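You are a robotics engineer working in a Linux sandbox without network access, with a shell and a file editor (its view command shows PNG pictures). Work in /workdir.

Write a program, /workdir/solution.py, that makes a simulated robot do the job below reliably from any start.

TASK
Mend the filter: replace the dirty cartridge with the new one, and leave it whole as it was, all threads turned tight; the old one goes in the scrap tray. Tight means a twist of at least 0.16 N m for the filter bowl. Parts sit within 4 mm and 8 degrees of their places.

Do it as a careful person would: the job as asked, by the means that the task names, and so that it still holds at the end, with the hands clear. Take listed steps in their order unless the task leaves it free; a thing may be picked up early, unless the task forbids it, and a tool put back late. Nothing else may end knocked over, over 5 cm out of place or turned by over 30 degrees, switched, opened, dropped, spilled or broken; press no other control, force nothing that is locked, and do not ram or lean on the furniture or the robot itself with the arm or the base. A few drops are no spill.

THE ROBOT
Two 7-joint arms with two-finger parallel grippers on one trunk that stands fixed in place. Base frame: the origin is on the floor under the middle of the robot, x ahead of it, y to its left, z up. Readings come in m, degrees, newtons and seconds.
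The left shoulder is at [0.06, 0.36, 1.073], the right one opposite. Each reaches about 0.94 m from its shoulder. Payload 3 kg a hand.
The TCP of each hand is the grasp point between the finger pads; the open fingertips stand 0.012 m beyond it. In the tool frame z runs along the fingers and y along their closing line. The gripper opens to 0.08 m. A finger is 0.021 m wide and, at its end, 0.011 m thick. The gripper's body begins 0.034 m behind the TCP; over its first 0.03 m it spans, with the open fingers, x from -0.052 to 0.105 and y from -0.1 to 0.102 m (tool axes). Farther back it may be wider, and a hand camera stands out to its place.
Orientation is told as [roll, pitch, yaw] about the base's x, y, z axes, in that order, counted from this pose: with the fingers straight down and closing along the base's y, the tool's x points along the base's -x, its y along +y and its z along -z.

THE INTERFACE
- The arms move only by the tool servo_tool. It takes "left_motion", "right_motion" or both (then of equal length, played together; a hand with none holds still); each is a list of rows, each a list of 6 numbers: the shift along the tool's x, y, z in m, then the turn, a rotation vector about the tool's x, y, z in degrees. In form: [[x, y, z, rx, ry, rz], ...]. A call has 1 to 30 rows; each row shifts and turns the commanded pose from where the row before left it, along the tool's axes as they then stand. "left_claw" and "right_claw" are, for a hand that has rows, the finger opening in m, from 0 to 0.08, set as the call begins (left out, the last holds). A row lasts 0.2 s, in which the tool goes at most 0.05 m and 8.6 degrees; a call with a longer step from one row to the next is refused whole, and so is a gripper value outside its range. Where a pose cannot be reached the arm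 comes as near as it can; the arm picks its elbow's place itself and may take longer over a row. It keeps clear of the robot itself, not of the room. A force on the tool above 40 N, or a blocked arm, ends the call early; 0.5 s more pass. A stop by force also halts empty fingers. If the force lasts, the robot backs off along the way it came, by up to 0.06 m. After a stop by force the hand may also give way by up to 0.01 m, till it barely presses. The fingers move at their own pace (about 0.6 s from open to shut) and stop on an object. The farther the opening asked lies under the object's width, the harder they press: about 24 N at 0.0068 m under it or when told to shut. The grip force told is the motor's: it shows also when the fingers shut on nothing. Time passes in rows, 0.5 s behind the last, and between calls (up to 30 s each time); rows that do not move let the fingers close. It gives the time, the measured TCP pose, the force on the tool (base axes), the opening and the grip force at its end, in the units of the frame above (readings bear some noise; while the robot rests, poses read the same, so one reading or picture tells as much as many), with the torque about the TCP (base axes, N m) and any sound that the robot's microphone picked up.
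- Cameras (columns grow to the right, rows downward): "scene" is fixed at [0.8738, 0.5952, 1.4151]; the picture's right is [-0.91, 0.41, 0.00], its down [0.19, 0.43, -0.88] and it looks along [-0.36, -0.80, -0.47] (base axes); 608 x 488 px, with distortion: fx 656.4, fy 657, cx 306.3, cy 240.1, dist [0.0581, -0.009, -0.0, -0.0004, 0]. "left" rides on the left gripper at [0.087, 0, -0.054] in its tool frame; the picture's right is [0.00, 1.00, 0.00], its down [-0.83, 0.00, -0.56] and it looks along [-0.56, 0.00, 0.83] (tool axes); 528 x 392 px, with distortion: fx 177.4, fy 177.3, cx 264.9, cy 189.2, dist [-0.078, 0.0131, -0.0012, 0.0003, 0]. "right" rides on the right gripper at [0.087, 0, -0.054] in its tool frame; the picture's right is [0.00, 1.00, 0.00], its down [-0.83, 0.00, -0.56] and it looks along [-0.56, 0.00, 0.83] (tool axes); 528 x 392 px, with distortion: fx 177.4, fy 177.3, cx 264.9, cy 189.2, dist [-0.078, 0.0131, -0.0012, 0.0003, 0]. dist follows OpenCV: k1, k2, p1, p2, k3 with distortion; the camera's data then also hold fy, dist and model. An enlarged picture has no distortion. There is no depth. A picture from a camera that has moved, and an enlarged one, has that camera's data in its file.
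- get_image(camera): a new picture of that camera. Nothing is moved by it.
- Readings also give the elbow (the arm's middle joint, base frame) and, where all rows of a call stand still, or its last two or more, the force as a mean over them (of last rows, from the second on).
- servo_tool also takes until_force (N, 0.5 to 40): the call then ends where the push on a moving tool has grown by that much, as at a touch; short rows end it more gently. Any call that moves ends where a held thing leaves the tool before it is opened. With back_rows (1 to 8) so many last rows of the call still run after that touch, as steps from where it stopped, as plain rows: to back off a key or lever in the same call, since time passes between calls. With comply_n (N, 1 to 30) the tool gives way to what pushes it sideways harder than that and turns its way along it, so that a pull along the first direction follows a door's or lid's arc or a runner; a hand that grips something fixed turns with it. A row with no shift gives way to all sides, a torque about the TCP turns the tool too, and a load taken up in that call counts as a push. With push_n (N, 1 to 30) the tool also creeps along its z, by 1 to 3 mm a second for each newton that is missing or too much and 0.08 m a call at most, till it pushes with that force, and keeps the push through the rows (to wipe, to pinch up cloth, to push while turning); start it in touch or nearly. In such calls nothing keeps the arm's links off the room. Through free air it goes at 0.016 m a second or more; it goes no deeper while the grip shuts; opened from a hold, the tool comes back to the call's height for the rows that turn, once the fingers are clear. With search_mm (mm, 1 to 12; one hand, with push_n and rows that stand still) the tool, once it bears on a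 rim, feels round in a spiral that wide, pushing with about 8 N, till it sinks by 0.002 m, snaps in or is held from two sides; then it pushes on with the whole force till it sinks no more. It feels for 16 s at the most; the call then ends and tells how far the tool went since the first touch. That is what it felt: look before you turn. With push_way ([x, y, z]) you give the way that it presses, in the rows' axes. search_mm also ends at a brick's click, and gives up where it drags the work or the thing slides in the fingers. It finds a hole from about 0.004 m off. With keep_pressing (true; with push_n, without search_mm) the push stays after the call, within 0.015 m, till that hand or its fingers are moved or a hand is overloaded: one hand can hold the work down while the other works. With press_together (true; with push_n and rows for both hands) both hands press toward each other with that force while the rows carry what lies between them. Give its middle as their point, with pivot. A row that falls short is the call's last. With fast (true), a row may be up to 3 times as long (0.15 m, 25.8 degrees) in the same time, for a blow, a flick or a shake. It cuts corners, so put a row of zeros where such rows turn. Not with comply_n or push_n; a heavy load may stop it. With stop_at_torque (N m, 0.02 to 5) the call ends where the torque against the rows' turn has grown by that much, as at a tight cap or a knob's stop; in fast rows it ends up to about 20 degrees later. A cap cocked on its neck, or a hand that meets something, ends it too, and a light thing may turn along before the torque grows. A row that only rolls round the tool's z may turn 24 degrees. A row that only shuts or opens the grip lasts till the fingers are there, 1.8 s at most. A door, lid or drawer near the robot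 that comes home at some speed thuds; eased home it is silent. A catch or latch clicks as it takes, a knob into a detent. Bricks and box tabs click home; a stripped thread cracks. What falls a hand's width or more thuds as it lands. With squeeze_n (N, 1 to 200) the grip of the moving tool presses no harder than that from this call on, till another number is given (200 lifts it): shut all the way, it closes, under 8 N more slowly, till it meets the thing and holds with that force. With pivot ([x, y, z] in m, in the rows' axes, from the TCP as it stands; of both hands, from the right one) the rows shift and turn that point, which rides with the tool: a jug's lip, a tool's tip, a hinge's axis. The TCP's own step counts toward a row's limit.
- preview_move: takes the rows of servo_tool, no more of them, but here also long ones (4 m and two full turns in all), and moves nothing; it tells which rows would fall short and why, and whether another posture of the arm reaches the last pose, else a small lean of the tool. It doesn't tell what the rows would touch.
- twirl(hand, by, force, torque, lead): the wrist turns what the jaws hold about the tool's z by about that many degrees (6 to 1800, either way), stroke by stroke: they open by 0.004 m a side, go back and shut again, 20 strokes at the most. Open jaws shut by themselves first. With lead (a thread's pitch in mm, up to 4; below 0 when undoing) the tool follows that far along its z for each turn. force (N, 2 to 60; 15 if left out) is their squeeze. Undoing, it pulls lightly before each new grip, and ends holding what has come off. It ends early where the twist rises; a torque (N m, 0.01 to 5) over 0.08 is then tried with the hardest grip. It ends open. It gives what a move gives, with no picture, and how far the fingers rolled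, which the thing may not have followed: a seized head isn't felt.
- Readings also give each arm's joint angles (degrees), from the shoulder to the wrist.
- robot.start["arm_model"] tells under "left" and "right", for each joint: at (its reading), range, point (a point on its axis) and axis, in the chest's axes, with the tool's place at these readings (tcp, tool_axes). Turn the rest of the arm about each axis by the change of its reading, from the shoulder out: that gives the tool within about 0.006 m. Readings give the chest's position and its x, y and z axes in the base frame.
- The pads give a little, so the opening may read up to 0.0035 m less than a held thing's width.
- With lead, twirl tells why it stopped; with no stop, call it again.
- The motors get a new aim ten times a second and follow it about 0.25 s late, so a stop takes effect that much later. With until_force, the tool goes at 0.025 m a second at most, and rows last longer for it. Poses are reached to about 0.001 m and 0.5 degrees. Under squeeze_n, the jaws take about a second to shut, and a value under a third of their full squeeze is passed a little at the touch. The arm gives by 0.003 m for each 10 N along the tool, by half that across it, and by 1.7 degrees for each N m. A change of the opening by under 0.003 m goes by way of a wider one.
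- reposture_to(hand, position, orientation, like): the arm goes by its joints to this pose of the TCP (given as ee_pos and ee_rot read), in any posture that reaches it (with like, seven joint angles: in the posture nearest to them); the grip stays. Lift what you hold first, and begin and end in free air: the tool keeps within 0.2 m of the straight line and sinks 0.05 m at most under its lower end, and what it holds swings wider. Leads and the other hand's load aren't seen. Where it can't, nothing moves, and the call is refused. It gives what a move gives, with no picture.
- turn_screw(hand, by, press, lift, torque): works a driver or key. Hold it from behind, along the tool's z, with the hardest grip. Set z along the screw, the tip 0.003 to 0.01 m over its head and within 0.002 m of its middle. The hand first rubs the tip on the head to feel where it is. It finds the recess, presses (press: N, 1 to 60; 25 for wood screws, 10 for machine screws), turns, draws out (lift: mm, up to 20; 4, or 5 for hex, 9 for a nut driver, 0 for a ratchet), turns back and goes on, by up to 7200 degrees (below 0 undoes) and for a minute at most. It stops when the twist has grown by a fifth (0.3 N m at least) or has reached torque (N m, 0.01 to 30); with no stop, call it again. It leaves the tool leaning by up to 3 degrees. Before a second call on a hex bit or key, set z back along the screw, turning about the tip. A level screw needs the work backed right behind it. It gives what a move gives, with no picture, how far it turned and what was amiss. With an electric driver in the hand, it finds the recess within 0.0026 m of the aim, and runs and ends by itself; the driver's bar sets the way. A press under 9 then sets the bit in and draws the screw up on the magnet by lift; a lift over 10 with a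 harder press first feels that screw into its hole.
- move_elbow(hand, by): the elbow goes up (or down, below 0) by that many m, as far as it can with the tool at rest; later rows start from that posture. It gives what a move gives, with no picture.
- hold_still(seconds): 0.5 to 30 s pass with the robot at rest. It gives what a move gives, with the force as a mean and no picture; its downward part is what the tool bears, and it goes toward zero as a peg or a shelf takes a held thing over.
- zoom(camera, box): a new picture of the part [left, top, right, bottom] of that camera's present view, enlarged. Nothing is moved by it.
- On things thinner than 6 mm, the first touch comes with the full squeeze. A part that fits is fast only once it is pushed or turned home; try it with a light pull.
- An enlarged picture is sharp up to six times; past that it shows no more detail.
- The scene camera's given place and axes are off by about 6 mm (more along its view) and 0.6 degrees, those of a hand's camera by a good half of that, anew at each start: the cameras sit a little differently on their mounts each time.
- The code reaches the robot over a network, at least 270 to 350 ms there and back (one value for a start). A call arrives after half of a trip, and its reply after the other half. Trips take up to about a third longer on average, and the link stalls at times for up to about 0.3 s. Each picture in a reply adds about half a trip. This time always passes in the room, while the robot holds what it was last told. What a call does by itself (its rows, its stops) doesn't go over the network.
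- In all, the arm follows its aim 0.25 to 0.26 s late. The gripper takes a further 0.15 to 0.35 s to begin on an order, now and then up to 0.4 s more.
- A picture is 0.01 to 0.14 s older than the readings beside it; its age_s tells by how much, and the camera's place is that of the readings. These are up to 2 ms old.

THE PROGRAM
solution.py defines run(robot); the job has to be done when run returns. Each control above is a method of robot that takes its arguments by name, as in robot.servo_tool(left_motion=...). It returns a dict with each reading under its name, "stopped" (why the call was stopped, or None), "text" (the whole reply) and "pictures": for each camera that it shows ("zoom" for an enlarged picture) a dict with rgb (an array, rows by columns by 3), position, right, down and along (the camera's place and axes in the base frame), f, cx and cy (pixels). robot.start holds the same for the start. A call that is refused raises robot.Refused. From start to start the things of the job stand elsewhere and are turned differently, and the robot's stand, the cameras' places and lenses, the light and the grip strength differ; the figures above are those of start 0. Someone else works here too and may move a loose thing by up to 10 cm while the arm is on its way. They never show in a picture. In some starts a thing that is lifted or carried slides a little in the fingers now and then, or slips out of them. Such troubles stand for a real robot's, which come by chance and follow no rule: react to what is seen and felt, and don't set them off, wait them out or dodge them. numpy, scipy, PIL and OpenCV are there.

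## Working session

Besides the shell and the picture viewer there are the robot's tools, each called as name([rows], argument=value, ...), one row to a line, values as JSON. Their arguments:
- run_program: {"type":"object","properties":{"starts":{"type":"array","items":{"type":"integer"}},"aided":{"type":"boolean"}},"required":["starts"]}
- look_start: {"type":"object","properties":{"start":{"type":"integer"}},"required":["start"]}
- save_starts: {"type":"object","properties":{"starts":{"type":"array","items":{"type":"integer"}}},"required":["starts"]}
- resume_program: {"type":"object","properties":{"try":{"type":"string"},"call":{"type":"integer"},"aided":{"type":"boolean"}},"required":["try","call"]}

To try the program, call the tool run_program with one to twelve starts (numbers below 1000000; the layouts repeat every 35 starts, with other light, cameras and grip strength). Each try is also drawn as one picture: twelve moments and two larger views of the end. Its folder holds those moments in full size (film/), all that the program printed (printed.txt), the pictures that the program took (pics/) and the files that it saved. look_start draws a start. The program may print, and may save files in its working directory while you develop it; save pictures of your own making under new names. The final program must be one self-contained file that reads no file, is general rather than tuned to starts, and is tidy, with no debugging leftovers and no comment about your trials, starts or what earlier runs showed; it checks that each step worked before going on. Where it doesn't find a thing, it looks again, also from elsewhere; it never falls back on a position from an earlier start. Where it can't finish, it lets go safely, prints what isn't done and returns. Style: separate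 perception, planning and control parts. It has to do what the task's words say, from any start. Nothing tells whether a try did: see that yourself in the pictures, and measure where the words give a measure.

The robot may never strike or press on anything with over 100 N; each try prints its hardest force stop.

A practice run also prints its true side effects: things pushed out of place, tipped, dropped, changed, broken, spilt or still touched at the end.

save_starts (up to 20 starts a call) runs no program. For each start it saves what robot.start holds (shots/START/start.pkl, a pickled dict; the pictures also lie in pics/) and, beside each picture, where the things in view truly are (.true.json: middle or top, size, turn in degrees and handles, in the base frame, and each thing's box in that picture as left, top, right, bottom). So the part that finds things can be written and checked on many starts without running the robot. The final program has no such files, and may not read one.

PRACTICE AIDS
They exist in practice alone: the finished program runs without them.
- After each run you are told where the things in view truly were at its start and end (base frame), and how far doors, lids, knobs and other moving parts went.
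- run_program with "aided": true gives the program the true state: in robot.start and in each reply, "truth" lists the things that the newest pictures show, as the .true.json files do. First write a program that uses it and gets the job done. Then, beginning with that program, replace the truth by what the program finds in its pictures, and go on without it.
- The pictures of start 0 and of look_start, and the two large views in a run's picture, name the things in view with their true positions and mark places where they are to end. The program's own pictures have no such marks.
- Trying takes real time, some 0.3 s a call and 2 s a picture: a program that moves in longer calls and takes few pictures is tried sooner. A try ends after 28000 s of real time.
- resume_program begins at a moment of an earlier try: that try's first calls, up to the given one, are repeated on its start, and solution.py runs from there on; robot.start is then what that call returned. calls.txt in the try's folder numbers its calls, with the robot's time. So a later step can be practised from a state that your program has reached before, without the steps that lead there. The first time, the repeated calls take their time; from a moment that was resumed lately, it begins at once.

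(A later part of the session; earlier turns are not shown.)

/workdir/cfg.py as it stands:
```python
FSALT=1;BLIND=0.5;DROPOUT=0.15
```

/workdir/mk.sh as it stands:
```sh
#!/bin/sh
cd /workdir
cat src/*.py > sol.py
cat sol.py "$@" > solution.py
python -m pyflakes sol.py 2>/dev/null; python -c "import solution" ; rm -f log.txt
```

run_program(starts=[48213,91377,130954,277401,350066,412789,508342,623915,700128,781460,864037,955591], aided=false)

```text
start 48213: the program ran to its end; ended at 420 s after 209 calls; force stops 0; side effects: none; picture: runs/037_start48213/film.png
truly, at the start (base frame, m): cartridge middle [0.648, -0.167, 0.872], turned -112.0 degrees; filter bowl middle [0.74, -0.065, 0.91], turned -90.0 degrees; dirty cartridge middle [0.74, -0.065, 0.91], turned -90.0 degrees; scrap top [0.611, -0.044, 0.854], turned 103.0 degrees; blue t-shirt middle [0.632, 0.219, 0.876]; scrap tray middle [0.611, -0.044, 0.861], turned 103.0 degrees; cup pallet middle [0.85, 0.395, 0.875], turned -90.0 degrees
truly, at the end (base frame, m): cartridge middle [0.74, -0.065, 0.91], turned -113.0 degrees; filter bowl middle [0.74, -0.065, 0.91], turned -81.0 degrees; dirty cartridge middle [0.608, -0.044, 0.876], turned -78.0 degrees; scrap top [0.611, -0.044, 0.854], turned 103.0 degrees; scrap tray middle [0.611, -0.044, 0.861], turned 103.0 degrees; blue t-shirt middle [0.632, 0.219, 0.876]
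Setback: the new cartridge doesn't show where it was.
The filter is mended.

start 91377: the program ran to its end; ended at 400 s after 195 calls; force stops 0; side effects: none; picture: runs/037_start91377/film.png
truly, at the start (base frame, m): cartridge middle [0.54, -0.002, 0.872], turned -133.0 degrees; filter bowl middle [0.69, -0.115, 0.91], turned -90.0 degrees; dirty cartridge middle [0.69, -0.115, 0.91], turned -90.0 degrees; scrap top [0.591, -0.173, 0.854], turned -73.0 degrees; blue t-shirt middle [0.582, 0.169, 0.876]; cup pallet middle [0.8, 0.345, 0.875], turned -90.0 degrees; scrap tray middle [0.591, -0.173, 0.861], turned -73.0 degrees
truly, at the end (base frame, m): cartridge middle [0.691, -0.114, 0.91], turned -133.0 degrees; filter bowl middle [0.69, -0.115, 0.91], turned -76.0 degrees; dirty cartridge middle [0.589, -0.173, 0.876], turned -90.0 degrees; scrap top [0.591, -0.173, 0.854], turned -73.0 degrees; scrap tray middle [0.591, -0.173, 0.861], turned -73.0 degrees; blue t-shirt middle [0.582, 0.169, 0.876]
The filter is mended.

start 130954: the program ran to its end; ended at 376 s after 186 calls; force stops 0; side effects: none; picture: runs/037_start130954/film.png
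truly, at the start (base frame, m): cartridge middle [0.711, 0.089, 0.872], turned -59.0 degrees; filter bowl middle [0.69, -0.015, 0.91], turned -90.0 degrees; dirty cartridge middle [0.69, -0.015, 0.91], turned -90.0 degrees; scrap top [0.542, 0.02, 0.854], turned -19.0 degrees; blue t-shirt middle [0.582, 0.269, 0.876]; scrap tray middle [0.542, 0.02, 0.861], turned -19.0 degrees; cup pallet middle [0.8, 0.445, 0.875], turned -90.0 degrees
truly, at the end (base frame, m): cartridge middle [0.69, -0.016, 0.91], turned -58.0 degrees; filter bowl middle [0.69, -0.015, 0.91], turned -33.0 degrees; dirty cartridge middle [0.54, 0.019, 0.876], turned -107.0 degrees; scrap top [0.542, 0.02, 0.854], turned -19.0 degrees; scrap tray middle [0.542, 0.02, 0.861], turned -19.0 degrees; blue t-shirt middle [0.582, 0.269, 0.876]
The filter is mended.

start 277401: the program ran to its end; ended at 404 s after 197 calls; force stops 0; side effects: none; picture: runs/037_start277401/film.png
truly, at the start (base frame, m): cartridge middle [0.826, -0.075, 0.872], turned 176.0 degrees; filter bowl middle [0.74, -0.015, 0.91], turned -90.0 degrees; dirty cartridge middle [0.74, -0.015, 0.91], turned -90.0 degrees; scrap top [0.618, 0.087, 0.854], turned -155.0 degrees; blue t-shirt middle [0.632, 0.269, 0.876]; scrap tray middle [0.618, 0.087, 0.861], turned -155.0 degrees
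truly, at the end (base frame, m): cartridge middle [0.739, -0.015, 0.91], turned 176.0 degrees; filter bowl middle [0.74, -0.015, 0.91], turned -78.0 degrees; dirty cartridge middle [0.615, 0.086, 0.876], turned -120.0 degrees; scrap top [0.618, 0.087, 0.854], turned -155.0 degrees; scrap tray middle [0.618, 0.087, 0.861], turned -155.0 degrees; blue t-shirt middle [0.632, 0.269, 0.876]
The filter is mended.

start 350066: the program ran to its end; ended at 434 s after 215 calls; force stops 0; side effects: none; picture: runs/037_start350066/film.png
truly, at the start (base frame, m): cartridge middle [0.667, -0.034, 0.872], turned 107.0 degrees; filter bowl middle [0.79, -0.115, 0.91], turned -90.0 degrees; dirty cartridge middle [0.79, -0.115, 0.91], turned -90.0 degrees; scrap top [0.653, -0.163, 0.854], turned -90.0 degrees; scrap tray middle [0.653, -0.163, 0.861], turned -90.0 degrees; blue t-shirt middle [0.682, 0.169, 0.876]
truly, at the end (base frame, m): cartridge middle [0.79, -0.115, 0.91], turned 129.0 degrees; filter bowl middle [0.79, -0.115, 0.91], turned -147.0 degrees; dirty cartridge middle [0.652, -0.163, 0.876], turned -120.0 degrees; scrap top [0.653, -0.163, 0.854], turned -90.0 degrees; scrap tray middle [0.653, -0.163, 0.861], turned -90.0 degrees; blue t-shirt middle [0.682, 0.169, 0.876]
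The filter is mended.

start 412789: the program ran to its end; ended at 402 s after 198 calls; force stops 0; side effects: none; picture: runs/037_start412789/film.png
truly, at the start (base frame, m): cartridge middle [0.521, 0.083, 0.872], turned 142.0 degrees; filter bowl middle [0.64, -0.065, 0.91], turned -90.0 degrees; dirty cartridge middle [0.64, -0.065, 0.91], turned -90.0 degrees; scrap top [0.496, -0.09, 0.854], turned 178.0 degrees; blue t-shirt middle [0.532, 0.219, 0.876]; scrap tray middle [0.496, -0.09, 0.861], turned 178.0 degrees; cup pallet middle [0.75, 0.395, 0.875], turned -90.0 degrees
truly, at the end (base frame, m): cartridge middle [0.64, -0.064, 0.91], turned 142.0 degrees; filter bowl middle [0.64, -0.065, 0.91], turned -84.0 degrees; dirty cartridge middle [0.496, -0.089, 0.876], turned -90.0 degrees; scrap top [0.496, -0.09, 0.854], turned 178.0 degrees; scrap tray middle [0.496, -0.09, 0.861], turned 178.0 degrees; blue t-shirt middle [0.532, 0.219, 0.876]
The filter is mended.

start 508342: the program ran to its end; ended at 399 s after 199 calls; force stops 0; side effects: none; picture: runs/037_start508342/film.png
truly, at the start (base frame, m): cartridge middle [0.661, -0.012, 0.872], turned 18.0 degrees; filter bowl middle [0.74, -0.115, 0.91], turned -90.0 degrees; dirty cartridge middle [0.74, -0.115, 0.91], turned -90.0 degrees; scrap top [0.596, -0.128, 0.854], turned -88.0 degrees; blue t-shirt middle [0.632, 0.169, 0.876]; scrap tray middle [0.596, -0.128, 0.861], turned -88.0 degrees
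truly, at the end (base frame, m): cartridge middle [0.741, -0.115, 0.91], turned 18.0 degrees; filter bowl middle [0.74, -0.115, 0.91], turned -63.0 degrees; dirty cartridge middle [0.594, -0.127, 0.876], turned -90.0 degrees; scrap top [0.596, -0.128, 0.854], turned -88.0 degrees; scrap tray middle [0.596, -0.128, 0.861], turned -88.0 degrees; blue t-shirt middle [0.632, 0.169, 0.876]
The filter is mended.

start 623915: the program ran to its end; ended at 425 s after 211 calls; force stops 0; side effects: none; picture: runs/037_start623915/film.png
truly, at the start (base frame, m): cartridge middle [0.727, -0.17, 0.872], turned -34.0 degrees; filter bowl middle [0.79, -0.115, 0.91], turned -90.0 degrees; dirty cartridge middle [0.79, -0.115, 0.91], turned -90.0 degrees; scrap top [0.63, -0.129, 0.854], turned -97.0 degrees; blue t-shirt middle [0.682, 0.169, 0.876]; scrap tray middle [0.63, -0.129, 0.861], turned -97.0 degrees; cup pallet middle [0.9, 0.345, 0.875], turned -90.0 degrees
truly, at the end (base frame, m): cartridge middle [0.79, -0.114, 0.91], turned -33.0 degrees; filter bowl middle [0.79, -0.115, 0.91], turned -115.0 degrees; dirty cartridge middle [0.629, -0.129, 0.876], turned -75.0 degrees; scrap top [0.63, -0.129, 0.854], turned -97.0 degrees; scrap tray middle [0.63, -0.129, 0.861], turned -97.0 degrees; blue t-shirt middle [0.682, 0.169, 0.876]
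The filter is mended.

start 700128: the program ran to its end; ended at 402 s after 193 calls; force stops 0; side effects: none; picture: runs/037_start700128/film.png
truly, at the start (base frame, m): cartridge middle [0.647, 0.129, 0.872], turned -32.0 degrees; filter bowl middle [0.69, -0.015, 0.91], turned -90.0 degrees; dirty cartridge middle [0.69, -0.015, 0.91], turned -90.0 degrees; scrap top [0.563, -0.018, 0.854], turned -57.0 degrees; blue t-shirt middle [0.582, 0.269, 0.876]; scrap tray middle [0.563, -0.018, 0.861], turned -57.0 degrees; cup pallet middle [0.8, 0.445, 0.875], turned -90.0 degrees
truly, at the end (base frame, m): cartridge middle [0.69, -0.016, 0.91], turned -47.0 degrees; filter bowl middle [0.69, -0.015, 0.91], turned -64.0 degrees; dirty cartridge middle [0.563, -0.019, 0.876], turned -91.0 degrees; scrap top [0.563, -0.018, 0.854], turned -57.0 degrees; scrap tray middle [0.563, -0.018, 0.861], turned -57.0 degrees; blue t-shirt middle [0.582, 0.269, 0.876]
The filter is mended.

start 781460: the program ran to its end; ended at 428 s after 215 calls; force stops 0; side effects: none; picture: runs/037_start781460/film.png
truly, at the start (base frame, m): cartridge middle [0.716, 0.071, 0.872], turned -25.0 degrees; filter bowl middle [0.79, -0.065, 0.91], turned -90.0 degrees; dirty cartridge middle [0.79, -0.065, 0.91], turned -90.0 degrees; scrap top [0.631, -0.109, 0.854], turned -103.0 degrees; blue t-shirt middle [0.682, 0.219, 0.876]; scrap tray middle [0.631, -0.109, 0.861], turned -103.0 degrees
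truly, at the end (base frame, m): cartridge middle [0.791, -0.066, 0.91], turned -41.0 degrees; filter bowl middle [0.79, -0.065, 0.91], turned -114.0 degrees; dirty cartridge middle [0.63, -0.11, 0.876], turned -53.0 degrees; scrap top [0.631, -0.109, 0.854], turned -103.0 degrees; scrap tray middle [0.631, -0.109, 0.861], turned -103.0 degrees; blue t-shirt middle [0.682, 0.219, 0.876]
The filter is mended.

start 864037: the program ran to its end; ended at 406 s after 202 calls; force stops 0; side effects: none; picture: runs/037_start864037/film.png
truly, at the start (base frame, m): cartridge middle [0.54, -0.002, 0.872], turned -133.0 degrees; filter bowl middle [0.69, -0.115, 0.91], turned -90.0 degrees; dirty cartridge middle [0.69, -0.115, 0.91], turned -90.0 degrees; scrap top [0.591, -0.173, 0.854], turned -73.0 degrees; blue t-shirt middle [0.582, 0.169, 0.876]; scrap tray middle [0.591, -0.173, 0.861], turned -73.0 degrees; cup pallet middle [0.8, 0.345, 0.875], turned -90.0 degrees
truly, at the end (base frame, m): cartridge middle [0.689, -0.114, 0.91], turned -133.0 degrees; filter bowl middle [0.69, -0.115, 0.91], turned -79.0 degrees; dirty cartridge middle [0.588, -0.174, 0.876], turned -90.0 degrees; scrap top [0.591, -0.173, 0.854], turned -73.0 degrees; scrap tray middle [0.591, -0.173, 0.861], turned -73.0 degrees; blue t-shirt middle [0.582, 0.169, 0.876]
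Setback: the bowl doesn't show where it was.
The filter is mended.

start 955591: the program ran to its end; ended at 393 s after 191 calls; force stops 0; side effects: none; picture: runs/037_start955591/film.png
truly, at the start (base frame, m): cartridge middle [0.659, 0.106, 0.872], turned -25.0 degrees; filter bowl middle [0.74, -0.015, 0.91], turned -90.0 degrees; dirty cartridge middle [0.74, -0.015, 0.91], turned -90.0 degrees; scrap top [0.602, -0.055, 0.854], turned -25.0 degrees; blue t-shirt middle [0.632, 0.269, 0.876]; scrap tray middle [0.602, -0.055, 0.861], turned -25.0 degrees; cup pallet middle [0.85, 0.445, 0.875], turned -90.0 degrees
truly, at the end (base frame, m): cartridge middle [0.741, -0.016, 0.91], turned -12.0 degrees; filter bowl middle [0.74, -0.015, 0.91], turned -11.0 degrees; dirty cartridge middle [0.601, -0.054, 0.876], turned -90.0 degrees; scrap top [0.602, -0.055, 0.854], turned -25.0 degrees; scrap tray middle [0.602, -0.055, 0.861], turned -25.0 degrees; blue t-shirt middle [0.632, 0.269, 0.876]
The filter is mended.
```

```bash
cd /workdir; for f in $(grep -l "slipped" runs/*/printed.txt); do d=$(dirname $f); if grep -q "LIFTS" $d/solution.py; then h=harness; else h=real; fi; echo "$h $d $(grep -c slipped $f)"; done | grep real
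```

```text
real runs/014_start26 2
real runs/014_start4 1
real runs/024_start80 3
real runs/026_start83 1
real runs/026_start88 1
real runs/029_start1006 1
```

run_program(starts=[26,4,80,83,88,1006], aided=false)

```text
start 26: the program ran to its end; ended at 391 s after 200 calls; force stops 0; side effects: none; picture: runs/038_start26/film.png
truly, at the start (base frame, m): cartridge middle [0.826, -0.075, 0.872], turned 176.0 degrees; filter bowl middle [0.74, -0.015, 0.91], turned -90.0 degrees; dirty cartridge middle [0.74, -0.015, 0.91], turned -90.0 degrees; scrap top [0.618, 0.087, 0.854], turned -155.0 degrees; blue t-shirt middle [0.632, 0.269, 0.876]; scrap tray middle [0.618, 0.087, 0.861], turned -155.0 degrees
truly, at the end (base frame, m): cartridge middle [0.74, -0.015, 0.91], turned 176.0 degrees; filter bowl middle [0.74, -0.015, 0.91], turned -82.0 degrees; dirty cartridge middle [0.616, 0.086, 0.876], turned -120.0 degrees; scrap top [0.618, 0.087, 0.854], turned -155.0 degrees; scrap tray middle [0.618, 0.087, 0.861], turned -155.0 degrees; blue t-shirt middle [0.632, 0.269, 0.876]
The filter is mended.

start 4: the program ran to its end; ended at 401 s after 207 calls; force stops 0; side effects: none; picture: runs/038_start4/film.png
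truly, at the start (base frame, m): cartridge middle [0.531, 0.065, 0.872], turned -58.0 degrees; filter bowl middle [0.69, -0.065, 0.91], turned -90.0 degrees; dirty cartridge middle [0.69, -0.065, 0.91], turned -90.0 degrees; scrap top [0.539, -0.072, 0.854], turned -32.0 degrees; blue t-shirt middle [0.582, 0.219, 0.876]; cup pallet middle [0.8, 0.395, 0.875], turned -90.0 degrees; scrap tray middle [0.539, -0.072, 0.861], turned -32.0 degrees
truly, at the end (base frame, m): cartridge middle [0.691, -0.065, 0.91], turned -60.0 degrees; filter bowl middle [0.69, -0.065, 0.91], turned -120.0 degrees; dirty cartridge middle [0.538, -0.072, 0.876], turned -89.0 degrees; scrap top [0.539, -0.072, 0.854], turned -32.0 degrees; scrap tray middle [0.539, -0.072, 0.861], turned -32.0 degrees; blue t-shirt middle [0.582, 0.219, 0.876]
The filter is mended.

start 80: the program ran to its end; ended at 424 s after 212 calls; force stops 0; side effects: none; picture: runs/038_start80/film.png
truly, at the start (base frame, m): cartridge middle [0.692, -0.023, 0.872], turned -111.0 degrees; filter bowl middle [0.69, -0.115, 0.91], turned -90.0 degrees; dirty cartridge middle [0.69, -0.115, 0.91], turned -90.0 degrees; scrap top [0.53, -0.125, 0.854], turned 16.0 degrees; scrap tray middle [0.53, -0.125, 0.861], turned 16.0 degrees; blue t-shirt middle [0.582, 0.169, 0.876]
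truly, at the end (base frame, m): cartridge middle [0.691, -0.115, 0.91], turned -111.0 degrees; filter bowl middle [0.69, -0.115, 0.91], turned -159.0 degrees; dirty cartridge middle [0.529, -0.124, 0.876], turned -90.0 degrees; scrap top [0.53, -0.125, 0.854], turned 16.0 degrees; scrap tray middle [0.53, -0.125, 0.861], turned 16.0 degrees; blue t-shirt middle [0.582, 0.169, 0.876]
Setback: the bowl doesn't show where it was.
The filter is mended.

start 83: the program ran to its end; ended at 417 s after 209 calls; force stops 0; side effects: none; picture: runs/038_start83/film.png
truly, at the start (base frame, m): cartridge middle [0.578, -0.105, 0.872], turned 150.0 degrees; filter bowl middle [0.64, -0.015, 0.91], turned -90.0 degrees; dirty cartridge middle [0.64, -0.015, 0.91], turned -90.0 degrees; scrap top [0.52, 0.059, 0.854], turned -13.0 degrees; blue t-shirt middle [0.532, 0.269, 0.876]; scrap tray middle [0.52, 0.059, 0.861], turned -13.0 degrees; cup pallet middle [0.75, 0.445, 0.875], turned -90.0 degrees
truly, at the end (base frame, m): cartridge middle [0.64, -0.016, 0.91], turned 151.0 degrees; filter bowl middle [0.64, -0.015, 0.91], turned -75.0 degrees; dirty cartridge middle [0.52, 0.058, 0.876], turned -105.0 degrees; scrap top [0.52, 0.059, 0.854], turned -13.0 degrees; scrap tray middle [0.52, 0.059, 0.861], turned -13.0 degrees; blue t-shirt middle [0.532, 0.269, 0.876]
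The filter is mended.

start 88: the program ran to its end; ended at 425 s after 216 calls; force stops 0; side effects: none; picture: runs/038_start88/film.png
truly, at the start (base frame, m): cartridge middle [0.648, -0.167, 0.872], turned -112.0 degrees; filter bowl middle [0.74, -0.065, 0.91], turned -90.0 degrees; dirty cartridge middle [0.74, -0.065, 0.91], turned -90.0 degrees; scrap top [0.611, -0.044, 0.854], turned 103.0 degrees; blue t-shirt middle [0.632, 0.219, 0.876]; scrap tray middle [0.611, -0.044, 0.861], turned 103.0 degrees
truly, at the end (base frame, m): cartridge middle [0.741, -0.065, 0.91], turned -115.0 degrees; filter bowl middle [0.74, -0.065, 0.91], turned -89.0 degrees; dirty cartridge middle [0.609, -0.045, 0.876], turned -86.0 degrees; scrap top [0.611, -0.044, 0.854], turned 103.0 degrees; scrap tray middle [0.611, -0.044, 0.861], turned 103.0 degrees; blue t-shirt middle [0.632, 0.219, 0.876]
The filter is mended.

start 1006: the program ran to its end; ended at 403 s after 209 calls; force stops 0; side effects: none; picture: runs/038_start1006/film.png
truly, at the start (base frame, m): cartridge middle [0.826, -0.075, 0.872], turned 176.0 degrees; filter bowl middle [0.74, -0.015, 0.91], turned -90.0 degrees; dirty cartridge middle [0.74, -0.015, 0.91], turned -90.0 degrees; scrap top [0.618, 0.087, 0.854], turned -155.0 degrees; blue t-shirt middle [0.632, 0.269, 0.876]; scrap tray middle [0.618, 0.087, 0.861], turned -155.0 degrees; cup pallet middle [0.85, 0.445, 0.875], turned -90.0 degrees
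truly, at the end (base frame, m): cartridge middle [0.739, -0.016, 0.91], turned 176.0 degrees; filter bowl middle [0.74, -0.015, 0.91], turned -78.0 degrees; dirty cartridge middle [0.616, 0.088, 0.876], turned -120.0 degrees; scrap top [0.618, 0.087, 0.854], turned -155.0 degrees; scrap tray middle [0.618, 0.087, 0.861], turned -155.0 degrees; blue t-shirt middle [0.632, 0.269, 0.876]
The filter is mended.
```

```bash
cd /workdir; cp solution.py v/good_034.py; cat drop.py; grep -n "^SALT\|^LIFTS\|^MAXLEAN" runs/031_start117/solution.py; cp cfg.py cfg_flaky.py; grep "^SALT\|^LIFTS\|^MAXLEAN" runs/031_start117/solution.py > cfg.py; ./mk.sh dbg.py cfg.py drop.py; cat cfg.py
```

```text
# ---------------- practice harness: drop the carried part on purpose
class _Drop:
    def __init__(s,job):
        st=job.robot.start;s.rng=np.random.default_rng([int(abs(st['left_ee_pos'][0])*1e4),int(abs(st['right_ee_pos'][1])*1e4),int(st['pictures']['scene']['rgb'][:9,:9].sum()),SALT])
        s.lift=int(s.rng.choice(LIFTS));s.n=0;s.done=False
_ji2=Job.__init__
def _ji3(s,r): _ji2(s,r);s._d=_Drop(s)
Job.__init__=_ji3
_tv=Job.travel
def _travel(s,target,opening=None):
    d=s._d
    if s.held and not d.done and s.held is [s.bowl,s.old,s.new,s.bowl][d.lift] and (d.lift!=3 or s.is_seated(s.new)):
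        d.done=True;s.rise(target);h=s.arm.pose;u=d.rng.choice([0,1,d.rng.random(),d.rng.random()])
        pos=h.position+u*(at_height(target.position,h.position[2])-h.position)
        lean=d.rng.uniform(4,MAXLEAN)*unit(outward(s.arm.side,pos)*d.rng.uniform(-0.3,1)+heading(np.array(d.rng.uniform(0,360)))*0.8)
        hand=HandPose(pos+0.01*UP,h.yaw,lean)
        if not s.arm.can_follow([hand]): hand=leant_to_reach(s.arm.side,pos,h.yaw)
        s.arm.move(hand);_log('DROP',s.held.name,_f(hand),u)
        s.arm.least_opening=None;s.arm.play(STILL*4,0.08);s.arm.play(STILL,0.0)
        raise Setback('dropped on purpose')
    return _tv(s,target,opening)
Job.travel=_travel
1558:SALT=4;LIFTS=[0,0,1,1,2,2,2,3,3];MAXLEAN=22
SALT=4;LIFTS=[0,0,1,1,2,2,2,3,3];MAXLEAN=22
```

run_program(starts=[117,152,153,154,155,156,157,158,159,160,161,162], aided=true)

```text
start 117: the program ran to its end; ended at 537 s after 238 calls; force stops 0; side effects: none; picture: runs/039_start117/film.png
truly, at the start (base frame, m): cartridge middle [0.761, 0.141, 0.872], turned -180.0 degrees; filter bowl middle [0.69, 0.035, 0.91], turned -90.0 degrees; dirty cartridge middle [0.69, 0.035, 0.91], turned -90.0 degrees; scrap top [0.526, 0.065, 0.854], turned -73.0 degrees; blue t-shirt middle [0.583, 0.319, 0.876]; scrap tray middle [0.526, 0.065, 0.861], turned -73.0 degrees; cup pallet middle [0.8, 0.495, 0.875], turned -90.0 degrees
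truly, at the end (base frame, m): cartridge middle [0.691, 0.035, 0.91], turned 142.0 degrees; filter bowl middle [0.69, 0.035, 0.91], turned -17.0 degrees; dirty cartridge middle [0.526, 0.068, 0.876], turned -105.0 degrees; scrap top [0.526, 0.065, 0.854], turned -73.0 degrees; scrap tray middle [0.526, 0.065, 0.861], turned -73.0 degrees; blue t-shirt middle [0.583, 0.319, 0.876]
Setback: dropped on purpose.
The filter is mended.

start 152: the program ran to its end; ended at 635 s after 292 calls; force stops 0; side effects: none; picture: runs/039_start152/film.png
truly, at the start (base frame, m): cartridge middle [0.761, 0.141, 0.872], turned -180.0 degrees; filter bowl middle [0.69, 0.035, 0.91], turned -90.0 degrees; dirty cartridge middle [0.69, 0.035, 0.91], turned -90.0 degrees; scrap top [0.526, 0.065, 0.854], turned -73.0 degrees; blue t-shirt middle [0.583, 0.319, 0.876]; scrap tray middle [0.526, 0.065, 0.861], turned -73.0 degrees
truly, at the end (base frame, m): cartridge middle [0.689, 0.035, 0.91], turned -174.0 degrees; filter bowl middle [0.69, 0.035, 0.91], turned 109.0 degrees; dirty cartridge middle [0.526, 0.064, 0.876], turned -105.0 degrees; scrap top [0.526, 0.065, 0.854], turned -73.0 degrees; scrap tray middle [0.526, 0.065, 0.861], turned -73.0 degrees; blue t-shirt middle [0.583, 0.319, 0.876]
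Setback: dropped on purpose.
The filter is mended.

start 153: the program ran to its end; ended at 580 s after 269 calls; force stops 0; side effects: none; picture: runs/039_start153/film.png
truly, at the start (base frame, m): cartridge middle [0.578, -0.105, 0.872], turned 150.0 degrees; filter bowl middle [0.64, -0.015, 0.91], turned -90.0 degrees; dirty cartridge middle [0.64, -0.015, 0.91], turned -90.0 degrees; scrap top [0.52, 0.059, 0.854], turned -13.0 degrees; blue t-shirt middle [0.532, 0.269, 0.876]; cup pallet middle [0.75, 0.445, 0.875], turned -90.0 degrees; scrap tray middle [0.52, 0.059, 0.861], turned -13.0 degrees
truly, at the end (base frame, m): cartridge middle [0.639, -0.014, 0.91], turned 150.0 degrees; filter bowl middle [0.64, -0.015, 0.91], turned -52.0 degrees; dirty cartridge middle [0.52, 0.059, 0.876], turned -45.0 degrees; scrap top [0.52, 0.059, 0.854], turned -13.0 degrees; scrap tray middle [0.52, 0.059, 0.861], turned -13.0 degrees; blue t-shirt middle [0.532, 0.269, 0.876]
Setback: dropped on purpose.
Setback: the bowl doesn't show where it was.
The filter is mended.

start 154: the program ran to its end; ended at 491 s after 233 calls; force stops 0; side effects: none; picture: runs/039_start154/film.png
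truly, at the start (base frame, m): cartridge middle [0.673, 0.092, 0.872], turned -53.0 degrees; filter bowl middle [0.64, -0.015, 0.91], turned -90.0 degrees; dirty cartridge middle [0.64, -0.015, 0.91], turned -90.0 degrees; scrap top [0.512, 0.046, 0.854], turned -93.0 degrees; blue t-shirt middle [0.532, 0.269, 0.876]; cup pallet middle [0.75, 0.445, 0.875], turned -90.0 degrees; scrap tray middle [0.512, 0.046, 0.861], turned -93.0 degrees
truly, at the end (base frame, m): cartridge middle [0.64, -0.015, 0.91], turned -53.0 degrees; filter bowl middle [0.64, -0.015, 0.91], turned -90.0 degrees; dirty cartridge middle [0.509, 0.045, 0.876], turned -90.0 degrees; scrap top [0.512, 0.046, 0.854], turned -93.0 degrees; scrap tray middle [0.512, 0.046, 0.861], turned -93.0 degrees; blue t-shirt middle [0.532, 0.269, 0.876]
Setback: dropped on purpose.
The filter is mended.

start 155: the program ran to its end; ended at 591 s after 289 calls; force stops 0; side effects: none; picture: runs/039_start155/film.png
truly, at the start (base frame, m): cartridge middle [0.716, 0.071, 0.872], turned -25.0 degrees; filter bowl middle [0.79, -0.065, 0.91], turned -90.0 degrees; dirty cartridge middle [0.79, -0.065, 0.91], turned -90.0 degrees; scrap top [0.631, -0.109, 0.854], turned -103.0 degrees; scrap tray middle [0.631, -0.109, 0.861], turned -103.0 degrees; blue t-shirt middle [0.682, 0.219, 0.876]
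truly, at the end (base frame, m): cartridge middle [0.79, -0.065, 0.91], turned -24.0 degrees; filter bowl middle [0.79, -0.065, 0.91], turned -68.0 degrees; dirty cartridge middle [0.63, -0.111, 0.876], turned -90.0 degrees; scrap top [0.631, -0.109, 0.854], turned -103.0 degrees; scrap tray middle [0.631, -0.109, 0.861], turned -103.0 degrees; blue t-shirt middle [0.682, 0.219, 0.876]
Setback: dropped on purpose.
The filter is mended.

start 156: the program ran to its end; ended at 513 s after 246 calls; force stops 0; side effects: none; picture: runs/039_start156/film.png
truly, at the start (base frame, m): cartridge middle [0.829, 0.1, 0.872], turned -154.0 degrees; filter bowl middle [0.74, 0.035, 0.91], turned -90.0 degrees; dirty cartridge middle [0.74, 0.035, 0.91], turned -90.0 degrees; scrap top [0.601, 0.018, 0.854], turned -96.0 degrees; blue t-shirt middle [0.633, 0.319, 0.876]; scrap tray middle [0.601, 0.018, 0.861], turned -96.0 degrees
truly, at the end (base frame, m): cartridge middle [0.739, 0.034, 0.91], turned -154.0 degrees; filter bowl middle [0.74, 0.035, 0.91], turned -39.0 degrees; dirty cartridge middle [0.599, 0.017, 0.876], turned -90.0 degrees; scrap top [0.601, 0.018, 0.854], turned -96.0 degrees; scrap tray middle [0.601, 0.018, 0.861], turned -96.0 degrees; blue t-shirt middle [0.633, 0.319, 0.876]
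Setback: dropped on purpose.
The filter is mended.

start 157: the program ran to its end; ended at 646 s after 293 calls; force stops 1, the hardest at 40 N; side effects: none; picture: runs/039_start157/film.png
truly, at the start (base frame, m): cartridge middle [0.537, 0.019, 0.872], turned 42.0 degrees; filter bowl middle [0.64, -0.115, 0.91], turned -90.0 degrees; dirty cartridge middle [0.64, -0.115, 0.91], turned -90.0 degrees; scrap top [0.505, -0.13, 0.854], turned -138.0 degrees; blue t-shirt middle [0.532, 0.169, 0.876]; cup pallet middle [0.75, 0.345, 0.875], turned -90.0 degrees; scrap tray middle [0.505, -0.13, 0.861], turned -138.0 degrees; suction tool middle [1.025, 0.342, 0.91], turned -152.0 degrees
truly, at the end (base frame, m): cartridge middle [0.617, -0.05, 0.865], turned -4.0 degrees; filter bowl middle [0.686, 0.017, 0.88], turned -69.0 degrees; dirty cartridge middle [0.502, -0.131, 0.876], turned -90.0 degrees; scrap top [0.505, -0.13, 0.854], turned -138.0 degrees; scrap tray middle [0.505, -0.13, 0.861], turned -138.0 degrees; blue t-shirt middle [0.532, 0.169, 0.876]; cup pallet middle [0.75, 0.345, 0.875], turned -90.0 degrees
Setback: dropped on purpose.
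Setback: the fingers didn't close on the part.
Setback: the hand met something on its way down.
Setback: the hand met something on its way down.
Setback: the hand met something on its way down.
Setback: the hand met something on its way down.
Setback: the hand met something on its way down.
Setback: stopped in row 15 (right hand): the force on the tool passed its limit at 40 N (the readings are from after the stop); the commanded pose is now the measured one.
Setback: the hand met something on its way down.
Setback: the hand met something on its way down.
Setback: the hand met something on its way down.
Setback: the hand met something on its way down.
Setback: the hand met something on its way down.
Stopped: the job isn't getting anywhere.
Not done: new cartridge into the filter; bowl on and tight.

start 158: the program ran to its end; ended at 502 s after 224 calls; force stops 0; side effects: none; picture: runs/039_start158/film.png
truly, at the start (base frame, m): cartridge middle [0.648, -0.167, 0.872], turned -112.0 degrees; filter bowl middle [0.74, -0.065, 0.91], turned -90.0 degrees; dirty cartridge middle [0.74, -0.065, 0.91], turned -90.0 degrees; scrap top [0.611, -0.044, 0.854], turned 103.0 degrees; blue t-shirt middle [0.632, 0.219, 0.876]; cup pallet middle [0.85, 0.395, 0.875], turned -90.0 degrees; scrap tray middle [0.611, -0.044, 0.861], turned 103.0 degrees
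truly, at the end (base frame, m): cartridge middle [0.741, -0.066, 0.91], turned -113.0 degrees; filter bowl middle [0.74, -0.065, 0.91], turned -77.0 degrees; dirty cartridge middle [0.611, -0.047, 0.869], turned -72.0 degrees; scrap top [0.612, -0.044, 0.854], turned 103.0 degrees; scrap tray middle [0.612, -0.044, 0.861], turned 103.0 degrees; blue t-shirt middle [0.632, 0.219, 0.876]
Setback: dropped on purpose.
The filter is mended.

start 159: the program ran to its end; ended at 425 s after 202 calls; force stops 0; side effects: none; picture: runs/039_start159/film.png
truly, at the start (base frame, m): cartridge middle [0.711, 0.089, 0.872], turned -59.0 degrees; filter bowl middle [0.69, -0.015, 0.91], turned -90.0 degrees; dirty cartridge middle [0.69, -0.015, 0.91], turned -90.0 degrees; scrap top [0.542, 0.02, 0.854], turned -19.0 degrees; blue t-shirt middle [0.582, 0.269, 0.876]; scrap tray middle [0.542, 0.02, 0.861], turned -19.0 degrees
truly, at the end (base frame, m): cartridge middle [0.689, -0.015, 0.91], turned -66.0 degrees; filter bowl middle [0.69, -0.015, 0.91], turned 177.0 degrees; dirty cartridge middle [0.542, 0.019, 0.876], turned -45.0 degrees; scrap top [0.542, 0.02, 0.854], turned -19.0 degrees; scrap tray middle [0.542, 0.02, 0.861], turned -19.0 degrees; blue t-shirt middle [0.582, 0.269, 0.876]
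Setback: dropped on purpose.
The filter is mended.

start 160: the program ran to its end; ended at 488 s after 245 calls; force stops 0; side effects: none; picture: runs/039_start160/film.png
truly, at the start (base frame, m): cartridge middle [0.606, 0.176, 0.872], turned 178.0 degrees; filter bowl middle [0.74, 0.035, 0.91], turned -90.0 degrees; dirty cartridge middle [0.74, 0.035, 0.91], turned -90.0 degrees; scrap top [0.632, -0.011, 0.854], turned -59.0 degrees; blue t-shirt middle [0.632, 0.319, 0.876]; scrap tray middle [0.632, -0.011, 0.861], turned -59.0 degrees
truly, at the end (base frame, m): cartridge middle [0.74, 0.034, 0.91], turned 175.0 degrees; filter bowl middle [0.74, 0.035, 0.91], turned -93.0 degrees; dirty cartridge middle [0.631, -0.012, 0.876], turned -89.0 degrees; scrap top [0.632, -0.011, 0.854], turned -59.0 degrees; scrap tray middle [0.632, -0.011, 0.861], turned -59.0 degrees; blue t-shirt middle [0.632, 0.319, 0.876]
Setback: dropped on purpose.
The filter is mended.

start 161: the program ran to its end; ended at 484 s after 246 calls; force stops 0; side effects: none; picture: runs/039_start161/film.png
truly, at the start (base frame, m): cartridge middle [0.659, 0.105, 0.872], turned -25.0 degrees; filter bowl middle [0.74, -0.015, 0.91], turned -90.0 degrees; dirty cartridge middle [0.74, -0.015, 0.91], turned -90.0 degrees; scrap top [0.602, -0.055, 0.854], turned -25.0 degrees; scrap tray middle [0.602, -0.055, 0.861], turned -25.0 degrees; blue t-shirt middle [0.632, 0.269, 0.876]
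truly, at the end (base frame, m): cartridge middle [0.74, -0.016, 0.91], turned -24.0 degrees; filter bowl middle [0.74, -0.015, 0.91], turned -31.0 degrees; dirty cartridge middle [0.599, -0.055, 0.876], turned -90.0 degrees; scrap top [0.602, -0.055, 0.854], turned -25.0 degrees; scrap tray middle [0.602, -0.055, 0.861], turned -25.0 degrees; blue t-shirt middle [0.632, 0.269, 0.876]
Setback: dropped on purpose.
The filter is mended.

start 162: the program ran to its end; ended at 525 s after 240 calls; force stops 0; side effects: none; picture: runs/039_start162/film.png
truly, at the start (base frame, m): cartridge middle [0.624, 0.109, 0.872], turned -149.0 degrees; filter bowl middle [0.69, 0.035, 0.91], turned -90.0 degrees; dirty cartridge middle [0.69, 0.035, 0.91], turned -90.0 degrees; scrap top [0.541, -0.024, 0.854], turned -86.0 degrees; blue t-shirt middle [0.583, 0.319, 0.876]; scrap tray middle [0.541, -0.024, 0.861], turned -86.0 degrees; cup pallet middle [0.8, 0.495, 0.875], turned -90.0 degrees
truly, at the end (base frame, m): 
Setback: dropped on purpose.
The filter is mended.
```

```bash
cd /workdir; ./mk.sh; cat lg.sh; cat dbg.py | head -70; grep -n "DROP" runs/039_start157/log.txt; wc -l runs/039_start157/log.txt; tail -n 8 runs/039_start162/log.txt | cut -c1-260
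```

```text
#!/bin/sh
# lg.sh RUN from-pattern nlines
cat runs/$1/log.txt | grep -v "settle\|camera_shift\|find_tray\|pleats" | grep -v "match_near.*-> None" | sed -n "/$2/,\$p" | head -${3:-50} | sed 's/match_near View//; s/  */ /g' | cut -c1-${4:-270}


# ---------------- debugging wrapper
import builtins, time, functools, pickle
_LOG=open('log.txt','w');_T={};_CLK=[0,0];_DATA=[]
def _log(*a): builtins.print(f'[{_CLK[1]} {_CLK[0]:.0f}]',*a,file=_LOG,flush=True)
def print(*a): _log('PRINT',*a); builtins.print(*a)
def _f(x):
    if isinstance(x,Pose): return f'P({(x.centre*1000).round(1)} tilt {x.tilt:.1f} hd {bearing(x.axis):.0f} s {x.support:.2f})'
    if isinstance(x,HandPose): return f'H({(x.position*1000).round(1)} yaw {x.yaw:.0f} lean {x.lean[:2].round(1)})'
    if isinstance(x,Shape): return 'CART' if x is CARTRIDGE else 'BOWL' if x is BOWL else 'FULL' if x is FILLED_BOWL else 'FILT'
    if isinstance(x,Option): return f'O({x.handicap:.1f} {_f(x.hand)} {x.opening:.3f})'
    if isinstance(x,Spot): return f'S({x.place[:2].round(3)} {x.handicap:.1f})'
    if isinstance(x,Part): return x.name
    if isinstance(x,Tray): return f'Tray({x.centre.round(3)} {x.half.round(3)} {x.whole})'
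    if isinstance(x,np.ndarray): return str(x.round(4)) if x.size<10 else 'arr'
    if isinstance(x,(list,tuple)): return '['+(','.join(_f(y) for y in x) if len(x)<6 else f'..{len(x)}')+']'
    if isinstance(x,(float,np.floating)): return f'{x:.4f}'
    if isinstance(x,(int,str,bool,np.bool_)) or x is None: return str(x)
    return type(x).__name__
def _tr():
    return ' '.join(f"{n[:6]}{np.round(np.array(_T[n]['centre'])*1000).astype(int)}t{_T[n]['tilt']}y{_T[n]['yaw']:.0f}" for n in ('filter bowl','dirty cartridge','cartridge') if n in _T)
def _wrap(owner,name,pre=False,truth=False):
    fn=getattr(owner,name) if owner else globals()[name]
    @functools.wraps(fn)
    def w(*a,**k):
        args=' '.join(_f(x) for x in (a[1:] if owner else a))
        if pre:_log('>>',name,args,_tr() if truth else '')
        r=fn(*a,**k)
        if not pre:_log('  ',name,args,'->',_f(r),_tr() if truth else '', (_f(a[0].pose)+f' op {a[0].opening}') if owner is Arm else '')
        return r
    if owner:setattr(owner,name,w)
    else:globals()[name]=w
for _n in 'move_aside take_off_bowl scrap_old seat_new put_on_bowl tighten_bowl review make_safe calibrate put_aside'.split(): _wrap(Job,_n,True,True)
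for _n in 'choose lower_onto_filter search'.split(): _wrap(Job,_n)
for _n in 'settle feel pull_free close_on screw steady_twist'.split(): _wrap(Arm,_n)
_wrap(None,'match_near',truth=True)
for _n in 'find_tray pleats_are_brown'.split(): _wrap(None,_n)
_cs=camera_shift
def camera_shift(s):
    r=_cs(s);_log('   camera_shift',_f(r));return r
_wrap(Scene,'free_spots')
class _Spy:
    def __init__(s,r): s._r=r;s.start=r.start;s.Refused=r.Refused;s._note(r.start)
    def _note(s,r):
        _CLK[0]=r.get('clock',_CLK[0])
        for t in r.get('truth',[]):
            if 'centre' in t:_T[t['name']]=t
    def __getattr__(s,n):
        def f(**k):
            r=getattr(s._r,n)(**k);_CLK[1]+=1;s._note(r)
            e=[l for l in r['text'].split('\n') if l and not l.startswith(('left_','right_','chest','clock')) and 'allow' not in l and 'as much as was asked' not in l and 'has an f' not in l and 'every row is in' not in l]
            if e and n not in('zoom','get_image'):_log('     TEXT',n,str(e)[:260])
            return r
        return f
_mn=match_near
def match_near(view,shape,expected,reach):
    r=_mn(view,shape,expected,reach)
    _DATA.append(dict(call=_CLK[1],pic=view._pic,eye=view.eye,shape=_f(shape),expected=(expected.centre,expected.axis),reach=reach,result=r and (r.centre,r.axis,r.support),truth={k:dict(v) for k,v in _T.items()}))
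    return r
_vi=View.__init__
def _vinit(s,picture,eye): _vi(s,picture,eye);s._pic=picture
View.__init__=_vinit
_cv=Camera._view
def _cview(s,reply,key):
    v=_cv(s,reply,key);d=length(v.eye-s._carrier()[1]@s.shift-v._pic['position'])
    if d>0.0035:_log('     CREEP',round(d*1000,1))
    return v
Camera._view=_cview
_run=run;_JOB=[]
75:[109 237] DROP new cartridge H([619.  -89.2 966.4] yaw 90 lean [13.1 -1.5]) 0.8004426553092356
271 runs/039_start157/log.txt
[235 512] >> review [bowl,dirty cartridge,new cartridge] filter[735 166 880]t0y-86 dirty [540 -23 876]t0y-90 cartri[690  35 910]t179y-167
[237 518]    find_tray View [0.69   0.0352 0.8516] -> Tray([ 0.54  -0.024  0.856] [0.049 0.059] True)  
[238 518]    match_near View FULL P([690.6  35.6 911.7] tilt 0.2 hd 52 s 0.91) [0.014 0.014 0.014] -> P([690.6  34.8 912.5] tilt 0.1 hd -97 s 1.01) filter[735 166 880]t0y-86 dirty [540 -23 876]t0y-90 cartri[690  35 910]t179y-167 
[239 518]    match_near View CART P([539.9 -22.2 876.7] tilt 0.3 hd 178 s 0.99) [0.014 0.014 0.014] -> P([539.9 -22.5 877.7] tilt 0.4 hd 158 s 0.99) filter[735 166 880]t0y-86 dirty [540 -23 876]t0y-90 cartri[690  35 910]t179y-167 
[240 518]    match_near View CART P([690.9  35.5 911.3] tilt 0.4 hd -148 s 0.78) [0.014 0.014 0.014] -> P([690.8  34.8 912.3] tilt 0.3 hd -99 s 0.93) filter[735 166 880]t0y-86 dirty [540 -23 876]t0y-90 cartri[690  35 910]t179y-167 
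[240 518] PRINT The filter is mended.
[240 518] END filter[735 166 880]t0y-86 dirty [540 -23 876]t0y-90 cartri[690  35 910]t179y-167
[240 518] hose 90.0
```

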